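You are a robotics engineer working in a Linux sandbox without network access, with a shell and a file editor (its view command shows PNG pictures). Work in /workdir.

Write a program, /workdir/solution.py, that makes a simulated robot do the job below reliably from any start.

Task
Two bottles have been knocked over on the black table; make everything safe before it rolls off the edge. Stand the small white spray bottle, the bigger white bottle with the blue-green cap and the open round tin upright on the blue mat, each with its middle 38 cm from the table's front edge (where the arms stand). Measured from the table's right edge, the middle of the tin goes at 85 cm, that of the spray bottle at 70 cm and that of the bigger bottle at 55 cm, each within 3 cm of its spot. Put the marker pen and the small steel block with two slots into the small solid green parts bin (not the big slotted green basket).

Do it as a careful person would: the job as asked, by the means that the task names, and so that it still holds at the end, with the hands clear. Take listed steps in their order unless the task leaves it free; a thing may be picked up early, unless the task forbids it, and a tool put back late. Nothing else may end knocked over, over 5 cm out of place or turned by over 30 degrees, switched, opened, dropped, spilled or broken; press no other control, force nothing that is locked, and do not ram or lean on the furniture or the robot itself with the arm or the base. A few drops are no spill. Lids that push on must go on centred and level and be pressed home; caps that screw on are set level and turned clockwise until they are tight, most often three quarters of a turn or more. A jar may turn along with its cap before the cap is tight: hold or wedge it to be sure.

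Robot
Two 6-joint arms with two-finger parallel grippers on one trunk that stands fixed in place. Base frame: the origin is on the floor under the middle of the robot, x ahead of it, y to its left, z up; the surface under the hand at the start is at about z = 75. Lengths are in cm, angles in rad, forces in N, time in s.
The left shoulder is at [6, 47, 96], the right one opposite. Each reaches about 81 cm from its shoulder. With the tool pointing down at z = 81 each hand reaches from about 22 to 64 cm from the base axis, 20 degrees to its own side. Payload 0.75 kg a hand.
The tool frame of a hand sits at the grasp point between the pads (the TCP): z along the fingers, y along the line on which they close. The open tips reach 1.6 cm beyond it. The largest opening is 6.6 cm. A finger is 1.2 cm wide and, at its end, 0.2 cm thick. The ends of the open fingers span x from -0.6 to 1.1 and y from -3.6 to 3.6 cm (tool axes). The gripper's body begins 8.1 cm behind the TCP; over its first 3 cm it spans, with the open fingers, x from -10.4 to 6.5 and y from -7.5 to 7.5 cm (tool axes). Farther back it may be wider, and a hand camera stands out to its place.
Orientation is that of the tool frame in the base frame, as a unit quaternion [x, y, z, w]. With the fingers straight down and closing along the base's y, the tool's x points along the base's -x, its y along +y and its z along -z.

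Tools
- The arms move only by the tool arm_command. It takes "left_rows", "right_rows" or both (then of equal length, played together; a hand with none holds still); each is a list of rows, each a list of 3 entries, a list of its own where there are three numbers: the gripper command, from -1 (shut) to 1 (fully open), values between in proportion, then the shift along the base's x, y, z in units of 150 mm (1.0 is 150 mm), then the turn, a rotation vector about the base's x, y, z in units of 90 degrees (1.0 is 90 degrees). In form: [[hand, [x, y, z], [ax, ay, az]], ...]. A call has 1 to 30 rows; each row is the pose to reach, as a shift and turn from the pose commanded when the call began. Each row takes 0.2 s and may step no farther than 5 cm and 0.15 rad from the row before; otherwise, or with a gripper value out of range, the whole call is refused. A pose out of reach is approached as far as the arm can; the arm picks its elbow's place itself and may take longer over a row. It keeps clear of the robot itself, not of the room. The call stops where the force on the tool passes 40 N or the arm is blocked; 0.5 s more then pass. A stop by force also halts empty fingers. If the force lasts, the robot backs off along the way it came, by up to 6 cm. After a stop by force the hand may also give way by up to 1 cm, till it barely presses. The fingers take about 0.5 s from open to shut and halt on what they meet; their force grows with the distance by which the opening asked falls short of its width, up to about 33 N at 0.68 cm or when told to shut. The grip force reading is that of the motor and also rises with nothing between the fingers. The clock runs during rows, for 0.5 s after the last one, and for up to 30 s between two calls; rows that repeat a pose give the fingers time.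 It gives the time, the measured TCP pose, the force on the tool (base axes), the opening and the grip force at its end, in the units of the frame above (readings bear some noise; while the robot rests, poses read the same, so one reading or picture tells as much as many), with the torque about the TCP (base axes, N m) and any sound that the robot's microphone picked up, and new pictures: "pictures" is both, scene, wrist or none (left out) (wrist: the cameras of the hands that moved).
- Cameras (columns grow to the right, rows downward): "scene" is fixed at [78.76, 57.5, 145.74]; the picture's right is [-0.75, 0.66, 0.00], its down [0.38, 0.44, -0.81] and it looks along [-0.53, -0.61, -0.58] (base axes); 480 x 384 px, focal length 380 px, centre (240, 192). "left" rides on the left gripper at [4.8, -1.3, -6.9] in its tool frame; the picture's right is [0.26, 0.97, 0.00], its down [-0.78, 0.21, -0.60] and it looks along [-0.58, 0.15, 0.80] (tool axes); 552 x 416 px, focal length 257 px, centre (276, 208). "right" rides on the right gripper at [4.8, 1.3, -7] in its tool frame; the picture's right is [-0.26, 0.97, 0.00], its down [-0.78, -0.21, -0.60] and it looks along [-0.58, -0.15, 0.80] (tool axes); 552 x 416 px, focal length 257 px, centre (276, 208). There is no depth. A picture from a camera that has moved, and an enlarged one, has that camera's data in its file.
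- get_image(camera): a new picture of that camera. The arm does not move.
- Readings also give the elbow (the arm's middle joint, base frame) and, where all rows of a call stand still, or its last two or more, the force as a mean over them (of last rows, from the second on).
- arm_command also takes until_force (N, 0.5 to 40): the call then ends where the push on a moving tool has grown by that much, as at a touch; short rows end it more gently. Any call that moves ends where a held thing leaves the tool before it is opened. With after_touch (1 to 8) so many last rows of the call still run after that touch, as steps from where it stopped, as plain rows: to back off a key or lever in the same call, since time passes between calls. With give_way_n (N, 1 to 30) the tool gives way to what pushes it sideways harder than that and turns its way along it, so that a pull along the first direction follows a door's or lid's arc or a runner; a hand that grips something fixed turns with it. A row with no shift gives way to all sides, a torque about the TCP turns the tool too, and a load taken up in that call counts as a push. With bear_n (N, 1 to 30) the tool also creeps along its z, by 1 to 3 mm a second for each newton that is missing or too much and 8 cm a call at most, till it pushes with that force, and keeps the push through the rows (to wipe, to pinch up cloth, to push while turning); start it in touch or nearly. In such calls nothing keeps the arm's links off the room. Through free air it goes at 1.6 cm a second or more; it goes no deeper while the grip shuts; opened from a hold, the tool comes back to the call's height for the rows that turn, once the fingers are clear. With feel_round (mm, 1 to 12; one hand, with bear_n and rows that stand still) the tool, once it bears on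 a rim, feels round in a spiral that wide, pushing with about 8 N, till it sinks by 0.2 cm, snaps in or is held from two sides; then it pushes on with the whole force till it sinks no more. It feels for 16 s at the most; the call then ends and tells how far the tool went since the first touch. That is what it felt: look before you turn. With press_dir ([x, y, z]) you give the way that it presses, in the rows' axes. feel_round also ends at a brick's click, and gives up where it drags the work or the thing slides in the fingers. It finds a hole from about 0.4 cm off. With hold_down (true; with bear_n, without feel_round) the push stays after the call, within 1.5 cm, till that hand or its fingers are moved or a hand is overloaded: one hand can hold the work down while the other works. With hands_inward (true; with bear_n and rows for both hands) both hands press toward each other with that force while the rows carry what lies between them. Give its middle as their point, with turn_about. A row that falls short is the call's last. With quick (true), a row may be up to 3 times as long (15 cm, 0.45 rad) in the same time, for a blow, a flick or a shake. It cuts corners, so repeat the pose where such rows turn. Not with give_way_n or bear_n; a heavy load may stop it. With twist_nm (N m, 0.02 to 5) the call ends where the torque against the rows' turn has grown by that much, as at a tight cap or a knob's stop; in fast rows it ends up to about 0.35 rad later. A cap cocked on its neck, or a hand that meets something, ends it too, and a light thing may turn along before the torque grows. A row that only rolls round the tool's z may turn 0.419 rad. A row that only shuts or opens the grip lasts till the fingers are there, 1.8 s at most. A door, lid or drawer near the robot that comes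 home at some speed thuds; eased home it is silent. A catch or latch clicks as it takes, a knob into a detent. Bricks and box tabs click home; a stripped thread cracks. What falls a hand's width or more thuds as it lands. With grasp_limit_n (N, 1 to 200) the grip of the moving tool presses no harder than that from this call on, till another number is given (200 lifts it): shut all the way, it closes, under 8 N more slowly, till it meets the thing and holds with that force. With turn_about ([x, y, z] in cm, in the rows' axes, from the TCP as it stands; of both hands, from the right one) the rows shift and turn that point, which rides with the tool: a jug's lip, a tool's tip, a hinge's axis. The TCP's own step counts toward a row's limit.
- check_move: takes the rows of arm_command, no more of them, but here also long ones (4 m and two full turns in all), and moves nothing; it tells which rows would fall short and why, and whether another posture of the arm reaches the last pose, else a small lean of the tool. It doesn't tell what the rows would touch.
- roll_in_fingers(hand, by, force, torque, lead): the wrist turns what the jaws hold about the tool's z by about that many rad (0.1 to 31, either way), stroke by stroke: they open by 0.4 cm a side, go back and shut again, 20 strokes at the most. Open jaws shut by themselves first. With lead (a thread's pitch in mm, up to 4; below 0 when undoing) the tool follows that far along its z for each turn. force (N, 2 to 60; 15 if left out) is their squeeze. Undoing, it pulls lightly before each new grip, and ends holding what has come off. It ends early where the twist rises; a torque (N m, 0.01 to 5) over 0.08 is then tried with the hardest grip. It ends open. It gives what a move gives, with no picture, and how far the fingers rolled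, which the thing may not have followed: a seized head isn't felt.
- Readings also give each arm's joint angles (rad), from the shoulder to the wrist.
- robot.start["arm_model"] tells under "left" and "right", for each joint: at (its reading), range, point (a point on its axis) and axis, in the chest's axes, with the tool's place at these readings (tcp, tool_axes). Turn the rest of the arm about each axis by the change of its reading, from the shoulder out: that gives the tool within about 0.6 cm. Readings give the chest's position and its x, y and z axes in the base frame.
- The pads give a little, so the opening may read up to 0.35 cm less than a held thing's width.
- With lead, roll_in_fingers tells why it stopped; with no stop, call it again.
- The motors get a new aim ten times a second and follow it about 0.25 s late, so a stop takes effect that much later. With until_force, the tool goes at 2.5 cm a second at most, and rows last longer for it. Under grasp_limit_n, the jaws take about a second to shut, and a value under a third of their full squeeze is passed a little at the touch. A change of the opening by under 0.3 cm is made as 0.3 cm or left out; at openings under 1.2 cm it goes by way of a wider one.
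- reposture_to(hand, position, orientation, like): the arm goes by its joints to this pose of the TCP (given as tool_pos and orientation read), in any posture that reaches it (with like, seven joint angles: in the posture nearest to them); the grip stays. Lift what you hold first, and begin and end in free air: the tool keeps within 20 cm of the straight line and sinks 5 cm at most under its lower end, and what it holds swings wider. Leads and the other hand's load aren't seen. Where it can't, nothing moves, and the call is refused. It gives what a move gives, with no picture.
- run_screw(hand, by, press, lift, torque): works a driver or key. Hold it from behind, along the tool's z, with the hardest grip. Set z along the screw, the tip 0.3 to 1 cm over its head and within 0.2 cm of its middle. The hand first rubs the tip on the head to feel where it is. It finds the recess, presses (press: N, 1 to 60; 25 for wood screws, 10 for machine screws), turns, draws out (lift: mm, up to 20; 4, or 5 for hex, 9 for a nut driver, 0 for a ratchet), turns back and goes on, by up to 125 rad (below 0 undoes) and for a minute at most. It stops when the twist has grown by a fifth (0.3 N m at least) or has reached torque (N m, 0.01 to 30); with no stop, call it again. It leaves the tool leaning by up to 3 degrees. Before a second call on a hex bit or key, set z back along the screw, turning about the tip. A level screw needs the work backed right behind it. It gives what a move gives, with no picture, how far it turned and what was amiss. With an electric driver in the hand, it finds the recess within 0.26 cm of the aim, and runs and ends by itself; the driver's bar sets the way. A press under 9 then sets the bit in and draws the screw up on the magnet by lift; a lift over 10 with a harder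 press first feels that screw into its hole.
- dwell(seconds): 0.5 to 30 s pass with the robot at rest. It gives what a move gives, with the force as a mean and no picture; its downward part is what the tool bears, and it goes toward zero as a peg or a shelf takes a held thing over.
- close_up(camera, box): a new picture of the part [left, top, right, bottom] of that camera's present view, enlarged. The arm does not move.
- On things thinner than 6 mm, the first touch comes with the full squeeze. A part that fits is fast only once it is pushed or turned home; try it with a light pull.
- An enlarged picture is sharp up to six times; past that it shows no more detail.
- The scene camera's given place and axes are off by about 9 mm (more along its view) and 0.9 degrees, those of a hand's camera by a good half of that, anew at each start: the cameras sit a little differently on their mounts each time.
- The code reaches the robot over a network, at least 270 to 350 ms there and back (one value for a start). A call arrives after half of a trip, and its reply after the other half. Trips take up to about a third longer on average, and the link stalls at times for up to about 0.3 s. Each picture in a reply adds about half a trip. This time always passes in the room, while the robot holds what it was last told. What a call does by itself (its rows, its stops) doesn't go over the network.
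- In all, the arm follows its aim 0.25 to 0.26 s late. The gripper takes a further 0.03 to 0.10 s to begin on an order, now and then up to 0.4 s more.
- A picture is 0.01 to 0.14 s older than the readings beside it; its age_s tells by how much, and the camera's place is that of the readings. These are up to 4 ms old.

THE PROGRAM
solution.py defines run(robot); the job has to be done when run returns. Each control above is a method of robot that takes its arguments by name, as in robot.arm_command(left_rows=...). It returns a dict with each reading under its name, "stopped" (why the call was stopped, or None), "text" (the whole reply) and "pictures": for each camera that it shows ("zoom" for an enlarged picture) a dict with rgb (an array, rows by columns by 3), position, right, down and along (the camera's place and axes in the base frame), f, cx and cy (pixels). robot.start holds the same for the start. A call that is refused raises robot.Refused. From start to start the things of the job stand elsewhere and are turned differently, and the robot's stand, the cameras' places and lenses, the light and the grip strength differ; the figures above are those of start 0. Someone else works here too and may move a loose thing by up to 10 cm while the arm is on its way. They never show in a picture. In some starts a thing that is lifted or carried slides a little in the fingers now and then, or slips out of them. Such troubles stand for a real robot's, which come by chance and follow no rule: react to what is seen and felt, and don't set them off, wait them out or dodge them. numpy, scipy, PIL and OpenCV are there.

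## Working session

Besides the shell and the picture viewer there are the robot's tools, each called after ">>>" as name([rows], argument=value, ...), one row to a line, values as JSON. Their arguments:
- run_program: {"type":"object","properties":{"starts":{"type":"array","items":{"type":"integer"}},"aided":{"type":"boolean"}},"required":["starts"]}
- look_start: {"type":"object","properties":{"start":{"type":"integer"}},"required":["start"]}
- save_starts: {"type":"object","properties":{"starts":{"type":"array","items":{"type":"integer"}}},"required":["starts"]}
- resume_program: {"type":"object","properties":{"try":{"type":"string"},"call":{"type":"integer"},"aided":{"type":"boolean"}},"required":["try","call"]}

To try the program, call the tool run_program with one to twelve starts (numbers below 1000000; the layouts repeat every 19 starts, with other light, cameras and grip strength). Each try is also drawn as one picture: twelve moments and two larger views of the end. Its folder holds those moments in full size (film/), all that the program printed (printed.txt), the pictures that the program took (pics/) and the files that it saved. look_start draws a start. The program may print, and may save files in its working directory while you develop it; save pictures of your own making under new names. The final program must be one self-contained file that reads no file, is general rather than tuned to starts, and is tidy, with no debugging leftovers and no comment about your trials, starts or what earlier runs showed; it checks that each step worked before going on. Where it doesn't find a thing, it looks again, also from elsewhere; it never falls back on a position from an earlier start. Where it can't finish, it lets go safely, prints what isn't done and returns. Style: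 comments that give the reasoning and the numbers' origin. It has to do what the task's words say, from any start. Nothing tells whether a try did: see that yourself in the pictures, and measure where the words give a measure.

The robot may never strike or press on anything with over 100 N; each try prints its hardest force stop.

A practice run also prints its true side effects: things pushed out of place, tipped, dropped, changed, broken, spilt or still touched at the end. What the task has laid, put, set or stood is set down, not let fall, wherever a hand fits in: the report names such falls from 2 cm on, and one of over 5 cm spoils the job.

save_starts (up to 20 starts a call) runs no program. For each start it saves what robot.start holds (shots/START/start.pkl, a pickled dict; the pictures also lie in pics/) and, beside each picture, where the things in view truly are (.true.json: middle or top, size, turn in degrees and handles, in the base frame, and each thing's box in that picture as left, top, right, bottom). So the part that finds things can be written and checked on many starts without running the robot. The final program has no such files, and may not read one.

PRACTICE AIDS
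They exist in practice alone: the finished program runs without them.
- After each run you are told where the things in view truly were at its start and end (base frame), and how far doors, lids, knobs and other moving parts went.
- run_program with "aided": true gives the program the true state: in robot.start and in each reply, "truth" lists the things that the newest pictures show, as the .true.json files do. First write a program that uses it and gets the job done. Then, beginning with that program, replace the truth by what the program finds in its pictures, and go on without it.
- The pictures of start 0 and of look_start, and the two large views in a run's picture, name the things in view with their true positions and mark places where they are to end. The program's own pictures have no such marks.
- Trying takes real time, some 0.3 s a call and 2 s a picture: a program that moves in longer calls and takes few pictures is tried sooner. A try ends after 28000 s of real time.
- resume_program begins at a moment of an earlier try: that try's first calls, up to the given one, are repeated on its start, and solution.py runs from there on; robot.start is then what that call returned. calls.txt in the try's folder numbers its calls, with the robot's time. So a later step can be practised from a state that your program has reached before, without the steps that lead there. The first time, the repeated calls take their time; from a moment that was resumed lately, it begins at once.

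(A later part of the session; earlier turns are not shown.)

```bash
cd /workdir && cat src/60_plan.py
```

```text
# ----------------------------------------------------------------------------------- planning
BACK = 9.0  # the hand looks at a thing from this far back, and withdraws as far after letting go
PALM_POINTS = np.concatenate([skin(solid, 2.0) for solid in PALM])


@functools.lru_cache
def finger_points(gap):
    wedges, roots = fingers(gap)[::2], fingers(gap)[1::2]
    return np.concatenate([skin(solid, 0.9)[::2] for solid in wedges]
                          + [solid.reshape(-1, 3) for solid in wedges + roots])


def backed(pose, by):
    """Tool poses drawn back along the fingers."""
    return shifted(pose, -by * pose[..., :3, 2])


def clearance(points, solids):
    """Least distance from the solids for each set of points (..., n, 3)."""
    least = np.full(points.shape[:-2], 99.0)
    low, high = points.min(-2), points.max(-2)
    for solid in solids:
        near = solid.distance((low + high) / 2) < length(high - low) / 2 + 3
        least[near] = np.minimum(least[near], solid.distance(points[near]).min(-1))
    return least


def forearm_clearance(elbow, wrist, solids):
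    return clearance(np.linspace(elbow, wrist, 8, axis=1), solids) - LINK_RADIUS


def over_table(points):
    return points[..., 2].min(-1) - TABLE_Z


def tightness(room, least, wanted):
    """A cost that starts where there is less room than wanted and bars less than the least."""
    return np.where(room < least, np.inf, 3 * np.clip((wanted - room) / (wanted - least), 0, 1) ** 2)


class Options(NamedTuple):
    """Tool poses at a thing, a column for each grasp, with their joint angles, openings and costs."""
    poses: np.ndarray
    q: np.ndarray
    opening: np.ndarray
    cost: np.ndarray  # infinite where a pose can't be taken

    @classmethod
    def join(cls, several):
        return cls(*map(np.concatenate, zip(*several)))


def possible(options):
    """Whether any hand can take any of its options."""
    return any(np.isfinite(each.cost).any() for each in options.values())


@dataclass
class Plan:
    """One move of a thing."""
    hand: str
    opening: float
    pick: np.ndarray  # tool poses
    place: np.ndarray
    cost: float
    stopover: np.ndarray = None  # the thing's next pose, unless it goes straight to its goal


class Planner:
    """Chooses hand, grasp and way so that nothing but the thing itself is touched."""

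    PICK_LIFT = 3.5  # clears the pen and the block, and keeps a fall short
    EASY, HARD = 4.0, 7.0  # costs up to which a move is taken at once, and from which room is made first

    def __init__(self, arms, things):
        self.arms, self.things = arms, things
        self.fixed = [solid_around(PLATE)]
        self.table = None
        self.shunned = []  # tool poses on the way to which the hand met something

    def obstacles(self, *but):
        """All that is in the way; what lies in the bin is not, as the next thing is laid on it."""
        known = [thing for thing in self.things.values()
                 if thing.pose is not None and not (thing.placed and thing.spot is None)]
        return self.fixed + [solid for thing in known if thing not in but for solid in thing.solids()]

    @staticmethod
    def place_lift(into_bin):
        return BIN.height + 2.0 if into_bin else 3.0

    @staticmethod
    def alike(shape, pose):
        """Poses in which a thing fills the same room, and their cost; lying ones keep their x about downward."""
        if pose[2, 2] > 0.7:
            spins = np.arange(0, 360, 15 if shape.round else 180)
        else:
            spins = np.arange(-30, 31, 10)
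        poses = pose @ frame(turn_z(np.radians(spins)), np.zeros(3))
        return poses, 0.04 * np.abs(spins) * (pose[2, 2] <= 0.7)

    def has_goal(self, thing):
        return thing.spot is not None or self.things[BIN].pose is not None

    def goals(self, thing):
        """The poses that would complete a thing's task."""
        shape = thing.shape
        if thing.spot is not None:
            return [shape.resting("upright", *thing.spot)]
        # Only lengthwise does the pen fit in, and only crosswise does the hand fit round the block.
        # Both go a little toward the bin's front, away from the ledge.
        bin_ = self.things[BIN].pose
        yaw = np.arctan2(bin_[1, 0], bin_[0, 0])
        if shape is PEN:
            layouts = [(-0.4, -np.pi / 2), (-0.4, np.pi / 2)]
        else:
            layouts = [(-1.2, 0.0), (-0.4, 0.0), (0.4, 0.0)]
        return [shifted(shape.resting(shape.stances[0], *(bin_[:2, 3] + along * bin_[:2, 1]), yaw + turn),
                        BIN_FLOOR * UP) for along, turn in layouts]

    @staticmethod
    def release_gap(shape, into_bin):
        """The opening for letting go; between the bin's walls there is room for little."""
        return min(shape.width + (0.8 if into_bin else 2.2), OPEN)

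    @staticmethod
    def _rate(model, poses, cost, gap, lift, solids, own):
        """Add to the cost of tool poses at a resting thing what reach and room there are; `own` is that thing."""
        stations = np.stack([poses, backed(poses, BACK), shifted(poses, lift * UP)])
        q = model.motors(stations)
        # A large swing of a wrist joint on so short a way means passing a straight wrist.
        cost = (cost + tightness(model.room(q).min(0), 0.03, 0.25)
                + tightness(-np.abs(q - q[0]).max((0, -1)), -1.0, -0.5)
                + tightness(over_table(carry(poses, np.reshape(fingers(gap), (-1, 3)))), 0.1, 0.2))
        fit = np.isfinite(cost)
        if fit.any():
            tips, palm = carry(poses[fit], finger_points(gap)), carry(stations[:, fit], PALM_POINTS)
            forearm = forearm_clearance(*model.chain(q[0, fit])[:2], solids)
            # The fingertips are placed to a few millimetres, the palm, 8 cm behind them, to about one centimetre.
            cost[fit] += (tightness(clearance(tips, solids), 0.15, 0.9)
                          + tightness(np.minimum(over_table(palm[0]), forearm), 0.8, 2.0)
                          + tightness(clearance(palm, solids).min(0), 0.6, 2.0)
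                          + tightness(clearance(palm[0], own), 0.7, 1.6))
        return Options(poses, q[0], np.full(cost.shape, gap), cost)

    def picks(self, thing, pose, ignore):
        """For each hand, its options for taking a thing up from this pose."""
        shape, solids, own = thing.shape, self.obstacles(thing, *ignore), Thing(thing.shape, pose).solids()
        turns, extra = self.alike(shape, pose)
        poses = turns[:, None] @ shape.grasps
        cost = extra[:, None] + shape.grasp_costs
        for failed in self.shunned:
            cost += 3.0 * (length(carry(poses, PALM_POINTS[::40]) - carry(failed, PALM_POINTS[::40])).max(-1) < 6)

        def rated(*variants):
            return {hand: Options.join(self._rate(arm.model, each, cost + more, min(shape.width + play, OPEN),
                                                  self.PICK_LIFT, solids, own) for each, play, more in variants)
                    for hand, arm in self.arms.items()}

        # A centimetre of play on each side is the rule, and half of it will do in a tight place.
        options = rated((poses, 2.2, 0.0), (poses, 1.1, 1.5))
        if thing.spot is None and not possible(options):
            # Coming askew brings a slanted hand's wrist up to 4 cm closer. The shutting fingers turn the thing square.
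            options = rated(*[(frame(turn_z(skew) @ poses[..., :3, :3], poses[..., :3, 3]), 2.6, 2.0 + 8 * abs(skew))
                              for skew in (-0.26, -0.13, 0.13, 0.26)])
        return options

    def _place_options(self, model, thing, targets, grasps, into_bin, ignore):
        shape, solids, options = thing.shape, self.obstacles(thing, *ignore), []
        for target in targets:
            turns, extra = self.alike(shape, target)
            raised = carry(shifted(target, np.outer([1, 3, 5], UP)), shape.points)
            cost = extra[:, None] + tightness(clearance(raised, solids).min(), 0.2, 1.0)
            options.append(self._rate(model, turns[:, None] @ grasps, cost, self.release_gap(shape, into_bin),
                                      self.place_lift(into_bin), solids, Thing(shape, target).solids()))
        return Options.join(options)

    def places(self, thing, targets, into_bin, ignore):
        """For each hand, its options for setting a thing down at one of the target poses."""
        return {hand: self._place_options(arm.model, thing, targets, thing.shape.grasps, into_bin, ignore)
                for hand, arm in self.arms.items()}

    @staticmethod
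    def pair(picks, places):
        """The best move from one of the picks to one of the places with the same hand and grasp, or None."""
        plans = []
        for hand in HANDS:
            pick, place = picks[hand], places[hand]
            total = pick.cost[:, None] + place.cost + 0.25 * np.abs(pick.q[:, None] - place.q).sum(-1)
            a, b, grasp = np.unravel_index(total.argmin(), total.shape)
            if np.isfinite(total.min()):
                plans.append(Plan(hand, pick.opening[a, grasp], pick.poses[a, grasp], place.poses[b, grasp],
                                  total.min()))
        return min(plans, key=lambda plan: plan.cost, default=None)

    def onward(self, arm, thing, grasps, wish):
        """Where to set down a held thing: as wished (None for its goal), else at any free place.

        It goes by the first of the grasps that allows any, and gives that grasp, the tool's pose and
        whether this is in the bin.
        """
        choices = [([wish], False)] if wish is not None else []
        if wish is None and self.has_goal(thing):
            choices = [(self.goals(thing), thing.spot is None)]
        choices += [([pose], False) for pose in self.stopovers(thing)]
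        # If the fingertips reach lower than the thing, they will meet the table first, so it ends a little higher.
        for grasp, (targets, into_bin), higher in itertools.product(grasps, choices, (0.0, 0.5, 1.0)):
            targets = shifted(np.array(targets), higher * UP)
            options = self._place_options(arm.model, thing, targets, grasp[None], into_bin, ())
            best = (options.cost + 0.5 * np.abs(options.q - arm.q).sum(-1)).argmin()
            if np.isfinite(options.cost[best, 0]):
                return grasp, options.poses[best, 0], into_bin
        raise Mishap(f"there is no place to set the {thing.shape.name} down")

    def free_spots(self, thing, keep_off=()):
        """Places to put a thing down for a while, the roomiest within both hands' reach first."""
        # They keep 8 cm from the front edge and the plate, and off the right end, where the scale lies.
        spots = np.array([(x, y, TABLE_Z + 3) for x in np.arange(max(self.table.front + 8, 26), 50, 3)
                          for y in np.arange(self.table.right + 24, self.table.left - 12, 3)])
        room = np.min([solid.distance(spots) for solid in self.obstacles(thing)], 0)
        for other in [each.spot for each in self.things.values() if each.spot is not None] + list(keep_off):
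            room = np.minimum(room, length(spots[:, :2] - other) - 5)
        for other in self.things.values():
            if other.pose is None and other.hint is not None:
                room = np.minimum(room, length(spots - other.hint) - 10)  # it may have been moved that far
        reach = np.max([length(spots[:, :2] - arm.model.shoulder[:2]) for arm in self.arms.values()], 0)
        cost = tightness(room, 5.0, 11.0) + 0.2 * np.maximum(reach - 52, 0) + 0.01 * length(spots - thing.pose[:3, 3])
        chosen = []
        for index in np.argsort(cost)[:np.isfinite(cost).sum()]:
            if all(length(spots[index, :2] - other) > 5 for other in chosen):
                chosen.append(spots[index, :2])
        return chosen[:6]

    def stopovers(self, thing, keep_off=()):
        """Poses for a thing on those places."""
        shape = thing.shape
        for spot, stance in itertools.product(self.free_spots(thing, keep_off), shape.stances):
            for quarter in range(1 if shape.round and stance == "upright" else 4):
                yield shape.resting(stance, *spot, quarter * np.pi / 2)

    def toward_goal(self, thing, ignore=(), keep_off=None):
        """The next move of a thing toward its goal, or None; a hard move is split in two by a stopover.

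        With `keep_off`, the thing is to go to a stopover in any case, and one away from those places.
        """
        picks = self.picks(thing, thing.pose, ignore)
        if not possible(picks):
            return None
        goals = self.places(thing, self.goals(thing), thing.spot is None, ignore)
        plan = None if keep_off else self.pair(picks, goals)
        if plan and plan.cost <= self.EASY or not possible(goals):
            return plan
        detour, unavoidable = None, min(each.cost.min() for each in picks.values())
        for stopover in self.stopovers(thing, keep_off or ()):
            first = self.pair(picks, self.places(thing, [stopover], False, ignore))
            if first and (detour is None or first.cost < detour.cost):
                second = self.pair(self.picks(thing, stopover, ignore), goals)
                if second and (detour is None or first.cost + second.cost < detour.cost):
                    detour = replace(first, cost=first.cost + second.cost, stopover=stopover)
            if detour and detour.cost < unavoidable + self.EASY:
                break
        return detour if detour and (plan is None or detour.cost + 1.5 < plan.cost) else plan

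    def next_move(self, thing):
        """The thing to move now and how: this one, or another that has to go first; or None."""
        ends = [thing.pose[:2, 3], self.goals(thing)[0][:2, 3]]
        # Only what is within about a hand's length (18 cm) of either end can be in the way.
        others = [other for other in self.things.values()
                  if other is not thing and other.shape is not BIN and other.pose is not None
                  and self.has_goal(other) and length(other.pose[:2, 3] - ends).min() < 18]
        plan = self.toward_goal(thing)
        for other in sorted(others, key=lambda other: other.placed):
            if self._blocks(other, thing, plan) or self._would_trap(thing, other):
                # The pen and the block keep their turn, so they are only put aside.
                aside = other.spot is None or other.placed
                away = self.toward_goal(other, keep_off=ends if aside else None)
                if away:
                    return other, away
        return plan and (thing, plan)

    def _blocks(self, other, thing, plan):
        """Whether a thing would be much easier to move with the other one out of the way."""
        if plan and (plan.cost < self.HARD or other.placed) or other.placed and other.spot is None:
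            return False
        eased = self.toward_goal(thing, ignore=[other])
        return bool(eased) and (plan is None or eased.cost + 3 < plan.cost)

    def _would_trap(self, thing, other):
        """Whether the thing, once on its spot, would stand in the way of fetching the other one."""
        if thing.spot is None or other.placed or other.spot is not None or length(other.pose[:2, 3] - thing.spot) > 18:
            return False
        now, thing.pose = thing.pose, self.goals(thing)[0]
        trapped = self._blocks(thing, other, self.toward_goal(other))
        thing.pose = now
        return trapped

    @staticmethod
    def viewpoints(arm, point):
        """Postures from which the hand's camera looks at a point from different sides, the nearest first."""
        grid = np.array(list(itertools.product(range(0, 360, 30), (0, 15, 30))))
        outward = np.arctan2(*(point - arm.model.shoulder)[1::-1])
        attitudes = tool_attitude(outward, np.radians(grid[:, 1]), np.radians(grid[:, 0]))
        # The point then lies 25 cm ahead of the TCP, in the part of the picture that the fingers leave free.
        poses = frame(attitudes, np.append(point[:2], TABLE_Z + 2) - attitudes @ [-5.0, 0, 25.0])
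        q = arm.model.motors(poses)
        fit = (arm.model.room(q) > 0.1) & (poses[:, 2, 3] > TABLE_Z + 21)
        q, eyes = q[fit], carry(poses[fit], np.array([[4.8, 0, -7.0]]))[:, 0]
        chosen = []
        for index in np.argsort(np.abs(q - arm.q).sum(1)):
            if all(length(eyes[index] - eyes[other]) > 10 for other in chosen):
                chosen.append(index)
        return q[chosen]

    @staticmethod
    def _ways(model, ends, lifts):
        """Joint paths that rise from one posture, cross over and come down to the other."""
        # Leaning the shoulder back lifts the hand in any posture; straight up is better between things.
        raised = [ends - np.outer(lifts / model.reach(ends), np.eye(6)[1])]
        upright = model.motors(shifted(model.true_tool(ends), np.outer(lifts, UP)))
        fit = (model.room(upright) > 0) & (np.abs(upright - ends).max(1) < 0.6) & (lifts > 0)
        if fit.any():
            raised.append(np.where(fit[:, None], upright, raised[0]))
        # The bracket sticks out far, so it may help to roll the hand late or early.
        for (first, last), roll_span in itertools.product(raised, ((0, 1), (0.5, 1), (0, 0.5))):
            legs = [np.linspace(a, b, int(np.abs(b - a) @ model.LEVERS / 2) + 2)
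                    for a, b in ((ends[0], first), (first, last), (last, ends[1]))]
            legs[1][:, 5] = np.interp(np.linspace(0, 1, len(legs[1])), roll_span, (first[5], last[5]))
            yield np.concatenate(legs)

    def route(self, model, start, end, gap, held=None, load=None):
        """The lowest way between two postures that clears everything; `load` is in the tool's frame."""
        solids, ends, tried = self.obstacles(held), np.array([start, end]), []
        body = np.concatenate([finger_points(gap), PALM_POINTS] + ([] if load is None else [load]))
        heights = over_table(carry(model.true_tool(ends), body))
        # While a thing's place is unknown, the way has to pass over the tallest of them (16 cm).
        unknown = any(thing.pose is None and thing is not held for thing in self.things.values())
        for level in ([] if unknown else [0, 6, 9, 11.5, 15]) + [20, 25, 32]:
            for path in self._ways(model, ends, np.maximum(level - heights, 0)):
                elbow, wrist, tool, _ = model.chain(path + model.slack(path))
                points = carry(tool, body)
                room = np.minimum.reduce([clearance(points, solids), over_table(points),
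                                          forearm_clearance(elbow, wrist, solids)])
                # The arm lags and cuts corners, so it keeps 2.5 cm away, except where it starts and ends.
                gone = np.append(0, np.cumsum(np.abs(np.diff(path, axis=0)) @ model.LEVERS))
                needed = np.minimum(np.minimum(room[0] + 0.05 * gone, room[-1] + 0.05 * (gone[-1] - gone)) - 0.2, 2.5)
                if (room >= needed).all():
                    return path
                # A tighter way will do if it comes no nearer to anything than a grasp does.
                if room.min() > min(room[0], room[-1], 0.8) - 0.3:
                    tried.append(((room - needed).min(), path))
        if not tried:
            raise Mishap("there is no free way for the arm")
        return max(tried, key=lambda each: each[0])[1]
```

```bash
cd /workdir && cat src/70_eyes.py src/40_shapes.py
```

```text
# ------------------------------------------------------------------------------------- looking
def rivals(shape, pose):
    """Other poses whose outline shares long edges with this one's, so that a fit could not tell."""
    if shape is BIN or shape.round and pose[2, 2] > 0.7:
        return []
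    axis = pose[:3, 2 if shape.round else 0]
    others = [shifted(pose, by * axis) for by in (-7.5, -5.0, -2.5, 2.5, 5.0, 7.5)]
    if shape is PEN:
        # Its black cap hardly shows on the black table, so it may lie end for end about its white barrel.
        others.append(pose @ frame(np.diag([1.0, -1, -1]), 2 * shape.solids[0].pose[:3, 3]))
    return others


class Eyes:
    """Takes the pictures and keeps the things' poses in line with them."""

    # Chance edges bear out about 0.3 of an outline, a look-alike up to half, a thing in plain view 0.7 or more.
    # Finding a thing anew takes the most; in the hand's shade, less has to do for one that is known to be there.
    FOUND, SURE, DOUBTFUL = 0.58, 0.5, 0.38
    ENOUGH = 25  # samples, which is about a third of an outline

    def __init__(self, rig, calibration, planner):
        self.rig, self.calibration, self.planner, self.things = rig, calibration, planner, planner.things
        self.overview = next(view for view in rig.views(rig.robot.start) if view.camera == "scene")

    def _take(self, control, **arguments):
        view, = self.rig.views(self.rig.call(control, **arguments))
        self.calibration.place(view)
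        return view

    def wrist(self, hand):
        return self._take("get_image", camera=hand)

    def scene(self, middle, width):
        """An enlarged picture of `width` cm around a point, from the fixed camera."""
        view = self.overview
        size = np.array(view.rgb.shape[1::-1])
        half = size / 2 * np.clip(width * view.f / view.depth(middle) / size[0], 0.2, 1)
        centre = np.clip(view.project(middle), half, size - half)
        return self._take("close_up", camera="scene", box=[int(edge) for edge in (*(centre - half), *(centre + half))])

    def others(self, thing):
        return [other for other in self.things.values() if other is not thing and other.pose is not None]

    def screens(self, thing):
        """All that could hide a thing."""
        return self.planner.fixed + [solid for other in self.others(thing) for solid in other.solids()]

    def in_bin(self, points):
        """Which points are within the bin's walls, seen from above."""
        bin_ = self.things[BIN].pose
        if bin_ is None:
            return np.zeros(points.shape[:-1], bool)
        return (np.abs((points[..., :2] - bin_[:2, 3]) @ bin_[:2, :2]) < BIN_INSIDE).all(-1)

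    def note(self, thing, shape, pose):
        """Take a pose as known, and with it whether the thing is where the task wants it."""
        thing.shape, thing.pose, thing.searches = shape, pose, 0
        if thing.spot is not None:
            # Half of the 3 cm allowed is left for the error of the measurement.
            thing.placed = thing.stance() == "upright" and length(pose[:2, 3] - thing.spot) < 1.5
        elif shape is not BIN:
            thing.placed = bool(self.in_bin(pose[:3, 3]))

    def _credible(self, thing, sighting):
        """Whether a sighting is clear, well on the table, and where nothing else is known to be."""
        shape, pose = sighting.shape, sighting.pose
        # Labels and displays resemble the block: they bear out nearly 0.6 of its top, and 0.7 of a plain face.
        least = 0.66 if shape is BLOCK else 0.8 if shape in BLOCKS else self.FOUND
        if sighting.score < least or sighting.seen < 2 * self.ENOUGH or self.planner.table.inside(pose[:3, 3]) < 1.2:
            return False
        points, body = carry(pose, shape.points), shape.solids[0].moved(pose)
        return (clearance(points, self.planner.fixed) > -1.2
                and all(body.distance(other.pose[:3, 3]) > -0.3 and clearance(points, other.solids()) > -0.6
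                        for other in self.others(thing)))

    def find(self, things, views, reach=np.inf):
        """Search for things, within `reach` of their hints."""
        # The big things come first, as they may hide parts of the small ones.
        small = [thing for thing in things if thing.shape in (PEN, *BLOCKS)]
        self._find_on_table([thing for thing in things if thing not in small], views, reach)
        expected = [thing for thing in small if thing.hint is not None and self.in_bin(thing.hint)]
        for thing in expected:
            self.find_in_bin(thing, views, self.FOUND)
        self._find_on_table([thing for thing in small if thing.pose is None], views, reach)
        for thing in small:
            if thing.pose is None and thing not in expected:
                self.find_in_bin(thing, views, self.FOUND)

    def _find_on_table(self, things, views, reach):
        places, found = map_places(COARSE), []
        open_ = (self.planner.table.inside(places) > 0) & (places[..., 0] > PLATE[..., 0].max()) & ~self.in_bin(places)
        for thing in things:
            area = open_ if thing.hint is None else open_ & (length(places - thing.hint[:2]) < reach)
            found += [(each, thing) for shape in thing.forms()
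                      for each in search(shape, views, area, self.screens(thing))]
        # White things resemble each other, so the clearest sightings claim their places first.
        clearest = {thing: max([each.score for each, owner in found if owner is thing], default=0) for thing in things}
        for sighting, thing in sorted(found, key=lambda pair: (-clearest[pair[1]], -pair[0].support)):
            if thing.pose is None and self._credible(thing, sighting):
                if thing.hint is not None and length(sighting.pose[:3, 3] - thing.hint) < 1:
                    thing.alarms += 1
                self.note(thing, sighting.shape, sighting.pose)

    def _covers_floor(self, thing, sighting, view):
        """The share of a sighting's bright part at which the view has neither the bin's green nor its other content."""
        part, eye = sighting.shape.visible[0].points, view.pose[:3, 3]
        points = carry(sighting.pose, part.mean(0) + 0.7 * (solid_around(part).points() - part.mean(0)))
        own = view.shows(points) & (looks("green", sample(view.logs, view.project(points)))[1] < 0.5)
        for other in self.others(thing):
            # What lies in the bin could pass for this thing even from behind it.
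            ends = eye + 2 * (points - eye) if other.placed and other.spot is None else points
            own &= ~np.any([solid.hides(eye, ends) for solid in other.solids()], 0)
        return own.mean()

    def find_in_bin(self, thing, views, least):
        """Search for a thing in the bin; the block may lean on the pen there."""
        lifts = (BIN_FLOOR,) if thing.shape is PEN else (BIN_FLOOR, BIN_FLOOR + 1.2)
        area = self.in_bin(map_places(COARSE))
        found = [each for shape, lift in itertools.product(thing.forms(), lifts)
                 for each in search(shape, views, area, self.screens(thing), lift)]
        for sighting in sorted(found, key=lambda each: -each.support):
            inside = self.in_bin(carry(sighting.pose, sighting.shape.points)).mean()
            # The bin is full of edges, so an outline alone proves nothing. Across the pen, the block covers about 0.7.
            if (sighting.score >= least and sighting.seen >= self.ENOUGH and inside > 0.7
                    and any(self._covers_floor(thing, sighting, view) > 0.4 for view in views)):
                self.note(thing, sighting.shape, sighting.pose)
                return

    def _best_fit(self, thing, pose, others, views, **freedom):
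        """The fit from a pose, unless one from the other poses is clearly better."""
        screens = self.screens(thing)
        own = fit_outline(thing.shape, pose, views, screens, **freedom)
        fits = [fit_outline(thing.shape, other, views, screens, **freedom) for other in others]
        fits = [each for each in fits if each.score > self.DOUBTFUL and each.support > 1.1 * abs(own.support) + 2]
        return max(fits, key=lambda each: each.support, default=own)

    def check(self, thing, view, refine=False):
        """Whether a thing is still at its place, as far as a view shows; if not, it is lost.

        With `refine`, the view is close enough to improve the pose.
        """
        def sight(view):
            return self._best_fit(thing, thing.pose, rivals(thing.shape, thing.pose), [view])

        def shift(sighting):
            return length(sighting.pose[:3, 3] - thing.pose[:3, 3])

        first = sight(view)
        if first.seen >= self.ENOUGH and first.score >= self.SURE and shift(first) < 1.5:
            if refine:
                thing.pose = first.pose
            return True
        if first.seen < self.ENOUGH and not refine:
            return True
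        # In doubt the fixed camera is a second witness. Each false alarm about a thing lowers the bar for it.
        witnesses = [each for each in (first, sight(self.scene(thing.pose[:3, 3], 35))) if each.seen >= self.ENOUGH]
        scores = [each.score * (shift(each) < 2 or thing.alarms > 1) for each in witnesses]
        weights = [each.seen for each in witnesses]
        if not scores or np.average(scores, weights=weights) >= self.DOUBTFUL * 0.7 ** thing.alarms:
            return True
        print(f"The {thing.shape.name} is not where it was.")
        thing.lose()
        return False

    def check_all(self, view, but=None):
        """Check all things that stand free in a view; tells whether none is lost."""
        return all([self.check(thing, view) for thing in self.things.values()
                    if thing is not but and thing.pose is not None and not (thing.placed and thing.spot is None)])

    def watch(self):
        """Check with the fixed camera that nothing has moved."""
        places = np.array([thing.pose[:3, 3] for thing in self.things.values() if thing.pose is not None])
        if len(places):
            self.check_all(self.scene((places.min(0) + places.max(0)) / 2, length(np.ptp(places, axis=0)) + 15))

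    def in_hand(self, arm, thing, views):
        """The pose of the held thing, which may have slid or swung between the fingers."""
        tool, pose = arm.pose, thing.pose
        slips = [(x, 0, z, 0, turn, 0) for x, z, turn in itertools.product((-1.5, 0, 1.5), (0, 1.5), (-0.25, 0, 0.25))]
        others = [tool @ nudge(slip) @ np.linalg.inv(tool) @ pose for slip in slips] + rivals(thing.shape, pose)
        # Nothing slides upward, so a fit that says so has caught on the wrong edges.
        others = [other for other in others if other[2, 3] < pose[2, 3] + 0.5]
        sighting = self._best_fit(thing, pose, others, views, spread=IN_HAND, axes=tool)
        clear = sighting.score > self.DOUBTFUL and sighting.seen >= self.ENOUGH
        return sighting.pose if clear and sighting.pose[2, 3] < pose[2, 3] + 0.7 else pose


# ---------------------------------------------------------------------------------- the things
@dataclass
class Solid:
    """A box, or a cylinder about its z, for keeping clear of."""
    pose: np.ndarray
    half: np.ndarray
    round: bool = False

    def moved(self, pose):
        return Solid(pose @ self.pose, self.half, self.round)

    def distance(self, points):
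        """Distance of points from the surface; negative inside."""
        x, y, z = np.moveaxis(np.abs((points - self.pose[:3, 3]) @ self.pose[:3, :3]), -1, 0)
        beyond = [np.hypot(x, y) - self.half[0]] if self.round else [x - self.half[0], y - self.half[1]]
        beyond.append(z - self.half[2])
        outside = np.sqrt(sum(np.maximum(each, 0) ** 2 for each in beyond))
        return outside + np.minimum(np.maximum.reduce(beyond), 0)

    def hides(self, eye, points):
        """Which points lie behind it, or behind the box around it, as seen from `eye`."""
        start, ends = (eye - self.pose[:3, 3]) @ self.pose[:3, :3], (points - self.pose[:3, 3]) @ self.pose[:3, :3]
        shares = (np.array([[-self.half], [self.half]]) - start) / (ends - start + 1e-9)
        enter, leave = shares.min(0).max(-1), shares.max(0).min(-1)
        return (enter < leave) & (enter < 1) & (leave > 0)

    def points(self):
        """Points all over it, as far apart as a finger is wide."""
        points = skin(cuboid(*np.column_stack([-self.half, self.half])), 1.2)
        if self.round:
            points[:, :2] *= (self.half[0] / np.maximum(length(points[:, :2]), self.half[0]))[:, None]
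        return carry(self.pose, points)


def solid_around(points, round_=False):
    low, high = points.reshape(-1, 3).min(0), points.reshape(-1, 3).max(0)
    return Solid(frame(np.eye(3), (low + high) / 2), (high - low) / 2, round_)


@dataclass
class Part:
    """A convex piece of a thing and its colour; None if its edges show too faintly to be of use."""
    points: np.ndarray
    colour: str
    round: bool = False
    facing: np.ndarray = None  # for a flat patch, the side from which it is seen


def turned(colour, *profile, facing=None):
    """A part that is round about z, from (radius, height) pairs."""
    spokes = turn_z(np.linspace(0, 2 * np.pi, 32, endpoint=False))[:, :, 0]
    return Part(np.concatenate([radius * spokes + height * UP for radius, height in profile]), colour, True, facing)


def square(colour, x, y, z, facing=None):
    """A part that is a box, from its extents."""
    return Part(cuboid(x, y, z).reshape(-1, 3), colour, False, facing)


def ways_to_hold(tilts, heights, beyonds, cost, sides=(0.0,)):
    """The tool's poses in a thing's frame, and how unwelcome each is.

    The fingers close along the thing's y. `tilt` is the angle, in degrees, between them and its
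    axis, and the point aimed at lies `beyond` the TCP, so that the tips can stay off the table.
    """
    poses, costs = [], []
    for tilt, height, beyond, side, roll in itertools.product(tilts, heights, beyonds, sides, (0, np.pi)):
        attitude = tool_attitude(0.0, np.radians(tilt), roll)
        poses.append(frame(attitude, [0, side, height] - beyond * attitude[:, 2]))
        costs.append(cost(tilt, height, beyond))
    return np.array(poses), np.array(costs)


@dataclass(eq=False)
class Shape:
    """What a thing is like. Its frame is at its middle, with z along its axis or upward."""
    name: str
    parts: list
    stances: tuple  # how it can rest on the table
    width: float = 0.0  # between the fingers
    ways: tuple = None  # to hold it
    marks: list = field(default_factory=list)  # parts that only serve to recognise it

    def __post_init__(self):
        self.round = self.parts[0].round
        self.height = max(part.points[:, 2].max() for part in self.parts)
        self.radius = self.parts[0].points[:, 0].max()
        for part in self.parts + self.marks:
            part.points = part.points - self.height / 2 * UP
        if self.ways:
            self.grasps, self.grasp_costs = shifted(self.ways[0], -self.height / 2 * UP), self.ways[1]
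        self.visible = [part for part in self.parts + self.marks if part.colour]
        self.solids = [solid_around(part.points, part.round) for part in self.parts]
        self.points = np.concatenate([solid.points() for solid in self.solids])

    def resting(self, stance, x, y, yaw=0.0):
        """Its pose on the table; lying, its top points toward `yaw` and its x points down."""
        if stance == "lying":
            return frame(turn_z(yaw) @ turn_y(np.pi / 2), [x, y, TABLE_Z + self.radius])
        return frame(turn_z(yaw), [x, y, TABLE_Z + self.height / 2])


def block(long, wide, high, slots=()):
    """The steel block as it rests on one of its faces. Only its top shows bright; its sides mirror the table."""
    x, y, top = (-long / 2, long / 2), (-wide / 2, wide / 2), (high, high)
    # It is heavy, so it is held at its middle, or right above that.
    ways = ways_to_hold(range(0, 51, 10), (max(high - 2, 1.0),), (0.85, 1.15),
                        lambda tilt, height, beyond: 0.04 * tilt + beyond - 0.85)
    marks = [square("white", x, y, top, UP)] + [square("black", slot, (-0.2, 0.2), top, UP) for slot in slots]
    return Shape("steel block", [square(None, x, y, (0, high))], ("upright",), wide, ways, marks)


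# The sizes below were measured on scaled pictures of the things. The bottles are best held near the middle of
# their bodies, where they don't swing, and from the side, where the hand keeps away from cap and spray button.
SPRAY = Shape(
    "spray bottle",
    [turned("white", (2.22, 0), (2.22, 8.5), (1.9, 9.4), (1.3, 10.0)),
     turned("white", (1.3, 10.0), (1.3, 11.3)),
     turned("white", (0.9, 11.3), (0.9, 12.1), (0.72, 13.8))],
    ("upright", "lying"), width=4.44,
    ways=ways_to_hold(
        range(20, 131, 10), (5.0, 6.3, 7.6), (0.0, 0.6),
        lambda tilt, height, beyond: 0.2 * abs(height - 6) + 0.5 * beyond + 0.03 * max(40 - tilt, 0)))
REFILL = Shape(
    "bigger bottle",
    [turned("white", (2.9, 0), (2.9, 11.7), (2.6, 13.0), (2.0, 13.7), (1.15, 14.5)),
     turned("teal", (1.37, 14.75), (1.37, 16.2))],
    ("upright", "lying"), width=5.8,
    ways=ways_to_hold(
        range(20, 131, 10), (7.5, 9.0, 10.5), (0.0, 0.6),
        lambda tilt, height, beyond: 0.2 * abs(height - 8.5) + beyond + 0.03 * max(40 - tilt, 0)))
# The tin is wider than the hand opens, so it is pinched by its wall, one finger inside.
TIN = Shape(
    "tin", [turned("cream", (3.65, 0), (3.65, 6.6))], ("upright", "lying"), width=0.3,
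    ways=ways_to_hold(
        range(0, 51, 10), (6.0,), (0.0,), lambda tilt, height, beyond: (tilt / 25) ** 2, (-3.5, 3.5)),
    marks=[turned("black", (3.35, 6.6), facing=UP)])  # its dark opening
# The pen is thinner than the fingertips are long, so it is held by their very ends.
PEN = Shape(
    "marker pen",
    [turned("white", (0.85, 0.9), (0.85, 8.6)),
     turned("black", (0.9, 8.6), (0.9, 13.5)),
     turned("black", (0.75, 0), (0.75, 0.9))],
    ("lying",), width=1.7,
    ways=ways_to_hold(
        range(40, 141, 10), (3.5, 5.0, 6.5, 8.0, 9.5), (0.9, 1.05),
        lambda tilt, height, beyond: 0.25 * abs(height - 6.5) + 6 * (beyond - 0.9) + 0.04 * abs(tilt - 90)))
# The block lies with its two slots up, but a fall may leave it upside down, on its side or on end.
BLOCK = block(7.0, 4.0, 2.0, slots=[(-2.3, -0.9), (0.9, 2.3)])
BLOCKS = (BLOCK, block(7.0, 4.0, 2.0), block(7.0, 2.0, 4.0), block(4.0, 2.0, 7.0))
# The bin has a low front wall between two posts, and a ledge along the top of its back wall.
BIN_FLOOR, BIN_INSIDE = 0.4, np.array([5.0, 8.0])
BIN = Shape(
    "parts bin",
    [square("green", (-5.5, -5.05), (-8.5, 8.5), (0, 7.5)), square("green", (5.05, 5.5), (-8.5, 8.5), (0, 7.5)),
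     square("green", (-5.5, 5.5), (8.1, 8.5), (0, 7.5)), square("green", (-5.5, 5.5), (7.3, 8.5), (6.9, 7.5)),
     square("green", (-5.5, 5.5), (-8.5, -8.1), (0, 4.3)),
     square("green", (-5.5, -4.0), (-8.5, -8.1), (0, 7.5)), square("green", (4.0, 5.5), (-8.5, -8.1), (0, 7.5))],
    ("upright",),
    marks=[square("green", (-5.4, 5.4), (-8.4, 8.4), (0, BIN_FLOOR)),  # its floor and its label
           square("white", (-3.25, 3.25), (-8.5, -8.5), (0.65, 3.1), np.array([0, -1, 0]))])


@dataclass(eq=False)
class Thing:
    """What is known about one thing on the table."""
    shape: Shape
    pose: np.ndarray = None  # None while it is not known
    spot: np.ndarray = None  # where it is to stand; None if it goes into the bin
    placed: bool = False
    hint: np.ndarray = None  # where to look first while its pose is not known
    searches: int = 0  # for it, in vain and in a row
    alarms: int = 0  # how often it seemed to be gone but was not
    tries: int = 0  # moves begun

    def lose(self, near=None):
        """Forget its pose; it is thought to be near there, or near the place given."""
        if self.pose is not None or near is not None:
            self.hint = self.pose[:3, 3] if near is None else near
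        self.pose, self.placed = None, False

    def forms(self):
        """The shapes in which it may turn up."""
        return BLOCKS if self.shape in BLOCKS else (self.shape,)

    def solids(self):
        return [solid.moved(self.pose) for solid in self.shape.solids]

    def stance(self):
        return "upright" if self.pose[2, 2] > 0.7 else "lying"
```

```bash
cd /workdir && cat src/45_fit.py src/47_table.py
```

```text
# ------------------------------------------------------------------------ recognising the things
def looks(colour, logs):
    """For log colours: a tone that steps down at the edges of a thing of this colour, and their likeness to it.

    The limits lie midway between the colours as they were measured on pictures of the things.
    """
    red, green, blue = np.moveaxis(logs, -1, 0)
    least, most = np.minimum(np.minimum(red, green), blue), np.maximum(np.maximum(red, green), blue)
    if colour == "white":
        return least - 1.5 * (most - least), ramp(least, 4.1, 5.3) * ramp(most - least, 0.34, 0.18)
    if colour == "black":
        return -most, ramp(most, 5.2, 4.3)
    if colour == "teal":
        excess = np.minimum(green, blue) - red
        return 2 * excess, ramp(excess, 0.1, 0.4) * ramp(green - blue, 0.25, 0.1)
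    if colour == "cream":
        excess = np.minimum(red, green) - blue
        yellow = ramp(red - green, 0.3, 0.18) * ramp(green - red, 0.25, 0.12)  # neither orange tape nor green
        return 2 * excess + most / 2, ramp(excess, 0.06, 0.25) * yellow
    if colour == "blue":
        excess = blue - np.maximum(red, green)
        return 3 * excess, ramp(excess, 0.08, 0.15) * ramp(blue - red, 0.2, 0.3) * ramp(red, 5.0, 4.7)
    excess = green - np.maximum(red, blue)
    return 3 * excess, ramp(excess, 0.06, 0.3)


class Contour:
    """The convex outline of a part in a view."""

    def __init__(self, view, part, points):
        self.part, self.depth = part, view.depth(points).mean()
        pixels = view.project(points)
        order = cv2.convexHull(pixels.astype(np.float32), returnPoints=False)[:, 0]
        self.pixels = pixels[order]
        sides = np.roll(self.pixels, -1, 0) - self.pixels
        self.normals = sides[:, ::-1] * [1, -1] / (length(sides)[:, None] + 1e-9)
        # A sample every half centimetre, or every fourth pixel if that is more.
        gone = np.append(0, np.cumsum(length(sides)))
        count = min(int(gone[-1] / max(0.5 * view.f / self.depth, 4)) + 1, 200)
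        places = np.interp((np.arange(count) + 0.5) / count * gone[-1], gone, np.arange(len(gone)))
        side, share = np.divmod(places, 1)
        side = side.astype(int) % len(order)
        first, second = points[order[side]], points[np.roll(order, -1)[side]]
        self.samples, self.outward = first + share[:, None] * (second - first), self.normals[side]

    def contains(self, pixels):
        return (pixels @ self.normals.T < np.sum(self.pixels * self.normals, 1)).all(1)


def outline(view, shape, pose, screens):
    """For each colour of a thing, points on the edges that this view would show, and their outward normals."""
    eye, contours, edges = view.pose[:3, 3], [], {}
    for part in shape.visible:
        points = carry(pose, part.points)
        points = points[view.depth(points) > 1]
        if len(points) > 2 and (part.facing is None
                                or pose[:3, :3] @ part.facing @ (eye - points[0]) > 0.25 * length(eye - points[0])):
            contours.append(Contour(view, part, points))
    for own in contours:
        # Right before the lens, the least error of the model would shift an edge across the picture.
        pixels, keep = view.project(own.samples), view.shows(own.samples) & (view.depth(own.samples) > 4)
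        for other in contours:
            if other is own or own.part.facing is not None or other.part.facing is not None:
                continue
            if other.part.colour == own.part.colour:
                keep &= ~other.contains(pixels + 2.5 * own.outward)
            elif other.depth < own.depth:
                keep &= ~other.contains(pixels - 1.5 * own.outward)
        edges.setdefault(own.part.colour, []).append((own.samples[keep], own.outward[keep]))
    for colour, pieces in edges.items():
        points, normals = (np.concatenate(each) for each in zip(*pieces))
        keep = np.ones(len(points), bool)
        for solid in screens if len(points) else ():
            keep &= ~solid.hides(eye, points)
        if keep.any():
            yield colour, points[keep], normals[keep]


def edge_evidence(view, colour, points, normals, reach):
    """Offsets up to `reach` across an outline, and how much the picture has an edge of this colour there."""
    offsets = np.linspace(-reach, reach, 2 * int(min(14 * reach, 12)) + 3)
    scale = view.f / view.depth(points)[:, None, None]
    middles = view.project(points)[:, None] + scale * offsets[:, None] * normals[:, None]
    # Four probes, a blur's width away: inside, outside, and both ways along the outline.
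    across = (1.2 + 0.02 * scale) * normals[:, None]
    along = across[..., ::-1] * [1, -1]
    probes = middles + np.array([-across, across, -along, along])
    logs = sample(view.logs, probes)
    tone, likeness = looks(colour, logs[:2])
    step = np.maximum(tone[0] - tone[1], 0)
    # Shade and reflections can spoil a thing's colour, so any edge that runs the right way counts in part.
    contrast = np.maximum(length(logs[0] - logs[1]) - 2 * length(logs[2] - logs[3]), 0)
    evidence = (0.45 * np.minimum(2 * likeness[0], 1) * step ** 2 / (step ** 2 + 0.3 ** 2)
                + 0.55 * contrast ** 2 / (contrast ** 2 + 0.13 ** 2))
    return offsets, evidence * (sample(view.free, probes[:2].round()) > 0).all(0)


@dataclass
class Sighting:
    shape: Shape
    pose: np.ndarray
    score: float  # the share of the outline that the pictures bear out
    seen: int  # the number of samples that this rests on

    @property
    def support(self):
        """For ranking: chance edges give a sample up to about 0.3, so only what is above that counts."""
        return (self.score - 0.3) * self.seen


# How far a fit may shift (cm) and turn (rad) a thing: on the table, heaped in the bin, and between the fingers.
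ON_TABLE = np.array([2, 2, 1e-4, 1e-5, 1e-5, 0.5])
IN_BIN = np.array([2, 2, 0.7, 0.2, 0.2, 0.5])
IN_HAND = np.array([1, 0.15, 1, 0.03, 0.2, 0.03])
NEAR, WIDE = (1.2, 0.8, 0.5, 0.3), (2.0, 1.4, 1.0, 0.6, 0.3)  # how far each round of a fit looks for edges


def fit_outline(shape, pose, views, screens, reaches=NEAR, spread=ON_TABLE, axes=None):
    """Move a thing's model till its outline lies on the edges in the pictures.

    It shifts along and turns about `axes` (upright at its middle if None), held back by `spread`.
    """
    if axes is None:
        axes = frame(np.eye(3), pose[:3, 3])
        if shape.round and pose[2, 2] > 0.7:
            spread = np.append(spread[:5], 1e-5)  # its turn about its own axis does not show
    gone = np.zeros(6)
    for reach in reaches:
        normal, slope = np.diag(spread ** -2.0), -gone / spread ** 2
        moved = axes @ nudge(gone) @ np.linalg.inv(axes) @ pose
        for view in views:
            for colour, points, normals in outline(view, shape, moved, screens):
                offsets, evidence = edge_evidence(view, colour, points, normals, reach)
                near = evidence * np.exp(-0.4 * (offsets / reach) ** 2)
                peak = np.maximum(near - 0.9 * near.max(1, keepdims=True), 0) * (
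                    np.abs(np.arange(len(offsets)) - near.argmax(1)[:, None]) < 3)
                miss = peak @ offsets / (peak.sum(1) + 1e-9)
                # The way in which a point has to move to cross the edge in the picture.
                local = (points - view.pose[:3, 3]) @ view.pose[:3, :3]
                way = np.column_stack([normals, -np.sum(normals * local[:, :2], 1) / local[:, 2]]) @ view.pose[:3, :3].T
                way, lever = way @ axes[:3, :3], (points - axes[:3, 3]) @ axes[:3, :3] - gone[:3]
                change = np.hstack([way, np.cross(lever, way)])
                weight = near.max(1) ** 2 / (miss ** 2 + (0.5 * reach) ** 2)
                normal += change.T @ (weight[:, None] * change)
                slope += change.T @ (weight * miss)
        gone += np.linalg.solve(normal, slope)
    return judge(shape, axes @ nudge(gone) @ np.linalg.inv(axes) @ pose, views, screens)


def judge(shape, pose, views, screens):
    """How well the pictures bear out a thing at this pose."""
    best = np.concatenate([[]] + [edge_evidence(view, *edge, 0.25)[1].max(1)
                                  for view in views for edge in outline(view, shape, pose, screens)])
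    # Four empty samples are added, so that a short piece of edge can't score high.
    return Sighting(shape, pose, best.sum() / (len(best) + 4), len(best))


def colour_map(views, colour, height):
    """The share of the views that see this colour at each place, `height` above the table."""
    total, count = 0.0, 0.3
    for view in views:
        free = view.flatten(view.free * 255, COARSE, height) > 250
        total, count = total + free * looks(colour, view.flatten(view.logs, COARSE, height))[1], count + free
    return (total / count).astype(np.float32)


def candidates(shape, stance, views, area, lift):
    """Poses at which the views agree on a patch of a thing's colour and size; `area` masks the map."""
    parts = shape.parts if shape is BIN else shape.visible[:1]
    body = solid_around(np.concatenate([part.points for part in parts]), shape.round)
    home = shape.resting(stance, 0, 0) @ body.pose
    levels = (-0.8, 0, 0.8) if stance == "upright" and body.half[2] > 1 else (0,)
    shares = np.mean([colour_map(views, parts[0].colour, home[2, 3] - TABLE_Z + lift + level * body.half[2])
                      for level in levels], 0) ** 2
    # The template is the thing's footprint less a band around it; 14 cm each way take in the largest.
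    offsets = np.indices((28 * COARSE + 1,) * 2) / COARSE - 14
    cells = np.dstack([*offsets, np.zeros_like(offsets[0])])
    yaws = np.zeros(1) if shape.round and stance == "upright" else np.radians(np.arange(0, 180, 12))
    responses = []
    for yaw in yaws:
        away = Solid(frame(turn_z(yaw) @ home[:3, :3], np.zeros(3)), body.half, body.round).distance(cells)
        inside, around = away < 0.01, (away > 0.4) & (away < 1.2 + 0.4 * body.half.min())
        responses.append(area * cv2.filter2D(shares, -1, inside / inside.sum() - around / around.sum()))
    responses = np.array(responses)
    peaks = np.argwhere((responses == ndimage.maximum_filter(responses, (5, 9, 9), mode="wrap")) & (responses > 0.03))
    for turn, *cell in peaks[np.argsort(-responses[tuple(peaks.T)])[:6]]:
        # The patch does not tell which end is which; only for some things is that all the same.
        for flip in (0,) if len(yaws) == 1 or shape in BLOCKS else (0, np.pi):
            pose = shape.resting(stance, *(MAP_CORNER + np.array(cell) / COARSE), yaws[turn] + flip)
            yield shifted(pose, lift * UP - pose[:3, :3] @ body.pose[:3, 3] * [1, 1, 0])


def search(shape, views, area, screens, lift=0.0):
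    """Sightings of a thing within an area of the map, the best first; with `lift`, it lies about that high."""
    def fitted(pose):
        """The fit to the eight views that show it largest."""
        near = [view for view in views if view.shows(carry(pose, shape.points[::7])).mean() > 0.3]
        near = sorted(near, key=lambda view: view.depth(pose[:3, 3]) / view.f)[:8]
        return fit_outline(shape, pose, near, screens, WIDE, IN_BIN if lift else ON_TABLE)

    found = [fitted(pose) for stance in shape.stances for pose in candidates(shape, stance, views, area, lift)]
    # A fit can catch on the wrong edge, so the best ones are tried again from a little aside.
    for sighting in sorted(found, key=lambda each: -each.support)[:2]:
        found += [fitted(shifted(sighting.pose, 1.5 * way)) for way in turn_z(np.arange(4) * np.pi / 2)[:, 0]]
    return sorted(found, key=lambda each: -each.support)


# ----------------------------------------------------------------------------------- the table
@dataclass
class Table:
    """Where its front (x) and its right and left edge (y) are, in axes turned by `turn` from the base's."""
    front: float
    right: float
    left: float
    turn: float = 0.0

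    CORNER = 3.0  # radius, from the pictures; where the plate hides the front edge, the corners give it

    def spot(self, from_front, from_right):
        return turn_z(self.turn)[:2, :2] @ [self.front + from_front, self.right + from_right]

    def inside(self, places):
        """How far places lie within those three edges."""
        x, y = np.moveaxis(places[..., :2] @ turn_z(self.turn)[:2, :2], -1, 0)
        return np.minimum(x - self.front, np.minimum(y - self.right, self.left - y))

    def rim(self):
        """Points and outward normals along the right end, the front with its corners, and the left end."""
        x, right, left = self.front + self.CORNER, self.right + self.CORNER, self.left - self.CORNER
        back, across, arc = np.arange(x, 80, 0.5), np.arange(right, left, 0.5), np.linspace(0, np.pi / 2, 10)
        pieces = [[(back, right, -np.pi / 2)], [(x, right, np.pi + arc), (x, across, np.pi), (x, left, np.pi - arc)],
                  [(back, left, np.pi / 2)]]
        for piece in pieces:
            xs, ys, angles = np.hstack([np.broadcast_arrays(*each) for each in piece])
            normals = turn_z(angles + self.turn)[:, :2, 0]
            yield np.column_stack([xs, ys]) @ turn_z(-self.turn)[:2, :2] + self.CORNER * normals, normals


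def measure_table(views):
    """Lay the table's outline on the step from its black top to the lighter floor; None if that hardly shows."""
    scale = 4
    known = np.array([view.open_table(scale) for view in views])
    logs = sum(view.flatten(view.logs, scale) * mask[..., None] for view, mask in zip(views, known))
    logs = (logs / np.maximum(known.sum(0), 1)[..., None]).astype(np.float32)
    # Where tape or basket show, with their strong colours, the edge is neither seen nor denied.
    usable = ndimage.binary_erosion(known.any(0) & (np.ptp(logs, axis=2) < 0.8))
    layers = np.dstack([logs.mean(2), usable]).astype(np.float32)

    def support(table, probe):
        """For each of the three edges, the length that the pictures show less the length that they deny."""
        totals = []
        for points, normals in table.rim():
            inner, outer = (sample(layers, (points + side * normals - MAP_CORNER)[:, ::-1] * scale)
                            for side in (-probe, probe))
            step = np.maximum(outer[:, 0] - inner[:, 0], 0)
            totals.append(np.sum((step / (step + 0.6) - 0.17) * (inner[:, 1] * outer[:, 1] > 0.99)) / 2)
        return np.array(totals)

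    def best(tables, edges, probe=0.6):
        return max(tables, key=lambda table: support(table, probe)[edges].sum())

    # The task's spots lie up to 85 cm from the right edge, and the robot stands at the table.
    table = best([Table(30, right, 100) for right in np.arange(-98, -10, 0.5)], [0])
    table = best([replace(table, left=left) for left in np.arange(table.right + 90, 100, 0.5)], [2])
    table = best([replace(table, front=front) for front in np.arange(7, 35, 0.5)], [0, 1, 2])
    for size in (1.0, 1.0, 0.5, 0.25):
        steps = size * np.arange(-2, 3)
        # Turning is tried together with the shifts that keep the edges in place in mid-table.
        table = best([Table(table.front + 0.5 * shift, table.right - 0.2 * turn, table.left - 0.2 * turn,
                            table.turn + 0.004 * turn) for shift in steps for turn in steps], [0, 1, 2], 0.3)
        table = best([replace(table, right=table.right + 0.3 * shift) for shift in steps], [0, 1], 0.3)
        table = best([replace(table, left=table.left + 0.3 * shift) for shift in steps], [1, 2], 0.3)
    right, front, _ = support(table, 0.6)
    return table if right > 4 and front > 1 else None


def find_clutter(views, table, bin_):
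    """Boxes around what else stands up from the table: the green basket and the blue counter."""
    places, solids = map_places(COARSE), []
    # Their colour, two heights at which a share of the views has to show it, and their height with some to spare.
    for colour, levels, share, height in (("green", (0.5, 9.0), 0.5, 11.5), ("blue", (2.0, 3.5), 0.35, 7.0)):
        shares = np.min([colour_map(views, colour, level) for level in levels], 0)
        patches = (shares > share) & (table.inside(places) > 0)
        if bin_ is not None:
            patches &= length(places - bin_[:2, 3]) > 13
        labels, count = ndimage.label(ndimage.binary_opening(patches))
        for label in range(1, count + 1):
            cells = places[labels == label]
            if len(cells) > 6 * COARSE ** 2:  # less than 6 square cm is a speck
                x, y = np.column_stack([cells.min(0) - 1.3, cells.max(0) + 1.3])
                solids.append(solid_around(cuboid(x, y, (TABLE_Z, TABLE_Z + height))))
    return solids
```

```bash
cd /workdir && ls && ls runs 2>/dev/null | tail -8; cat dev_drop.py; cat t26.py | head -80
```

```text
build.py
dev.py
dev_ba.py
dev_ba2.py
dev_cal.py
dev_collect1.py
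dev_common.py
dev_drop.py
dev_fing.py
dev_fing2.py
dev_geo.py
dev_geo2.py
dev_hooks.py
dev_kin.py
dev_sheet.py
dev_survey.py
lint.py
pics
runs
shots
solution.py
src
src_before_tidy
src_old
src_v1
start0
t1.py
t10.py
t11.py
t12.py
t13.py
t14.py
t15.py
t16.py
t17.py
t18.py
t19.py
t2.py
t20.py
t21.py
t22.py
t23.out
t23.py
t24.py
t25.py
t26.py
t27.py
t28.py
t29.py
t3.py
t30.py
t31.py
t4.py
t5.py
t6.py
t7.py
t8.py
t9.py
view
026_start308
026_start309
026_start310
026_start311
026_start312
026_start313
026_start314
026_start315

# ======================================================================= practice only: one thing is let go in mid-carry
_WHO=WHO; _DROP={}
_travel=Job.travel
def _t(self,arm,posture):
    if 'rng' not in _DROP:
        _DROP['rng']=rng=np.random.default_rng(int(self.rig.robot.start['pictures']['scene']['rgb'].sum())); _DROP['who']=_WHO[rng.integers(len(_WHO))]
    if self.held and self.held.shape is _DROP['who']:
        _DROP['who']=None; rng=_DROP['rng']
        load=carry(np.linalg.inv(self.grasp),self.held.shape.points)
        path=self.planner.route(arm.model,arm.q,posture,max(arm.gap,arm.opening),self.held,load)
        k=int(len(path)*rng.uniform(.25,.9)); follow=arm.follow; play=arm._play
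        def cut(aims):
            arm._play=play
            if len(aims)>2: play(aims[:-2])
            arm.opening=min(self.held.shape.width+1.2,OPEN); play(aims[-2:])
        arm._play=cut; arm.follow(path[:k+1],12.); print('PRACTICE DROP',self.held.shape.name,arm.pose[:3,3].round())
        arm.grip(0.); arm.aim,arm.goal=None,arm.q
        raise Dropped('practice')
    _travel(self,arm,posture)
Job.travel=_t
from t23 import *
def far(arg):
    s,k=arg; sh=ORDER[k]; P,things=world(s); th=things[sh]; home=th.pose; out=''; t0=time.time()
    for x in ORDER[:k]: things[x].pose=P.goals(things[x])[0]; things[x].placed=True
    for a in np.radians(np.arange(0,360,45)):
        th.pose=shifted(home,DIST*np.array([np.cos(a),np.sin(a),0])); pts=carry(th.pose,sh.points)
        if clearance(pts,P.obstacles(th))<1 or P.table.inside(pts).min()<0 or length((th.pose-things[BIN].pose)[:2,3])<7: out+='.'; continue
        c=min(P.pick_costs(arm.model,th,th.pose,sh.grasps[0],P.fixed+things[BIN].solids())[3].min() for arm in P.arms.values())
        out+='X' if not np.isfinite(c) else str(int(min(c,9)))
    return out
DIST=float(sys.argv[1])
if __name__=='__main__':
    with mp.Pool(2) as p: R=p.map(far,[(s,k) for s in range(19) for k in range(5)])
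    for s in range(19): print(s,*R[5*s:5*s+5])
```

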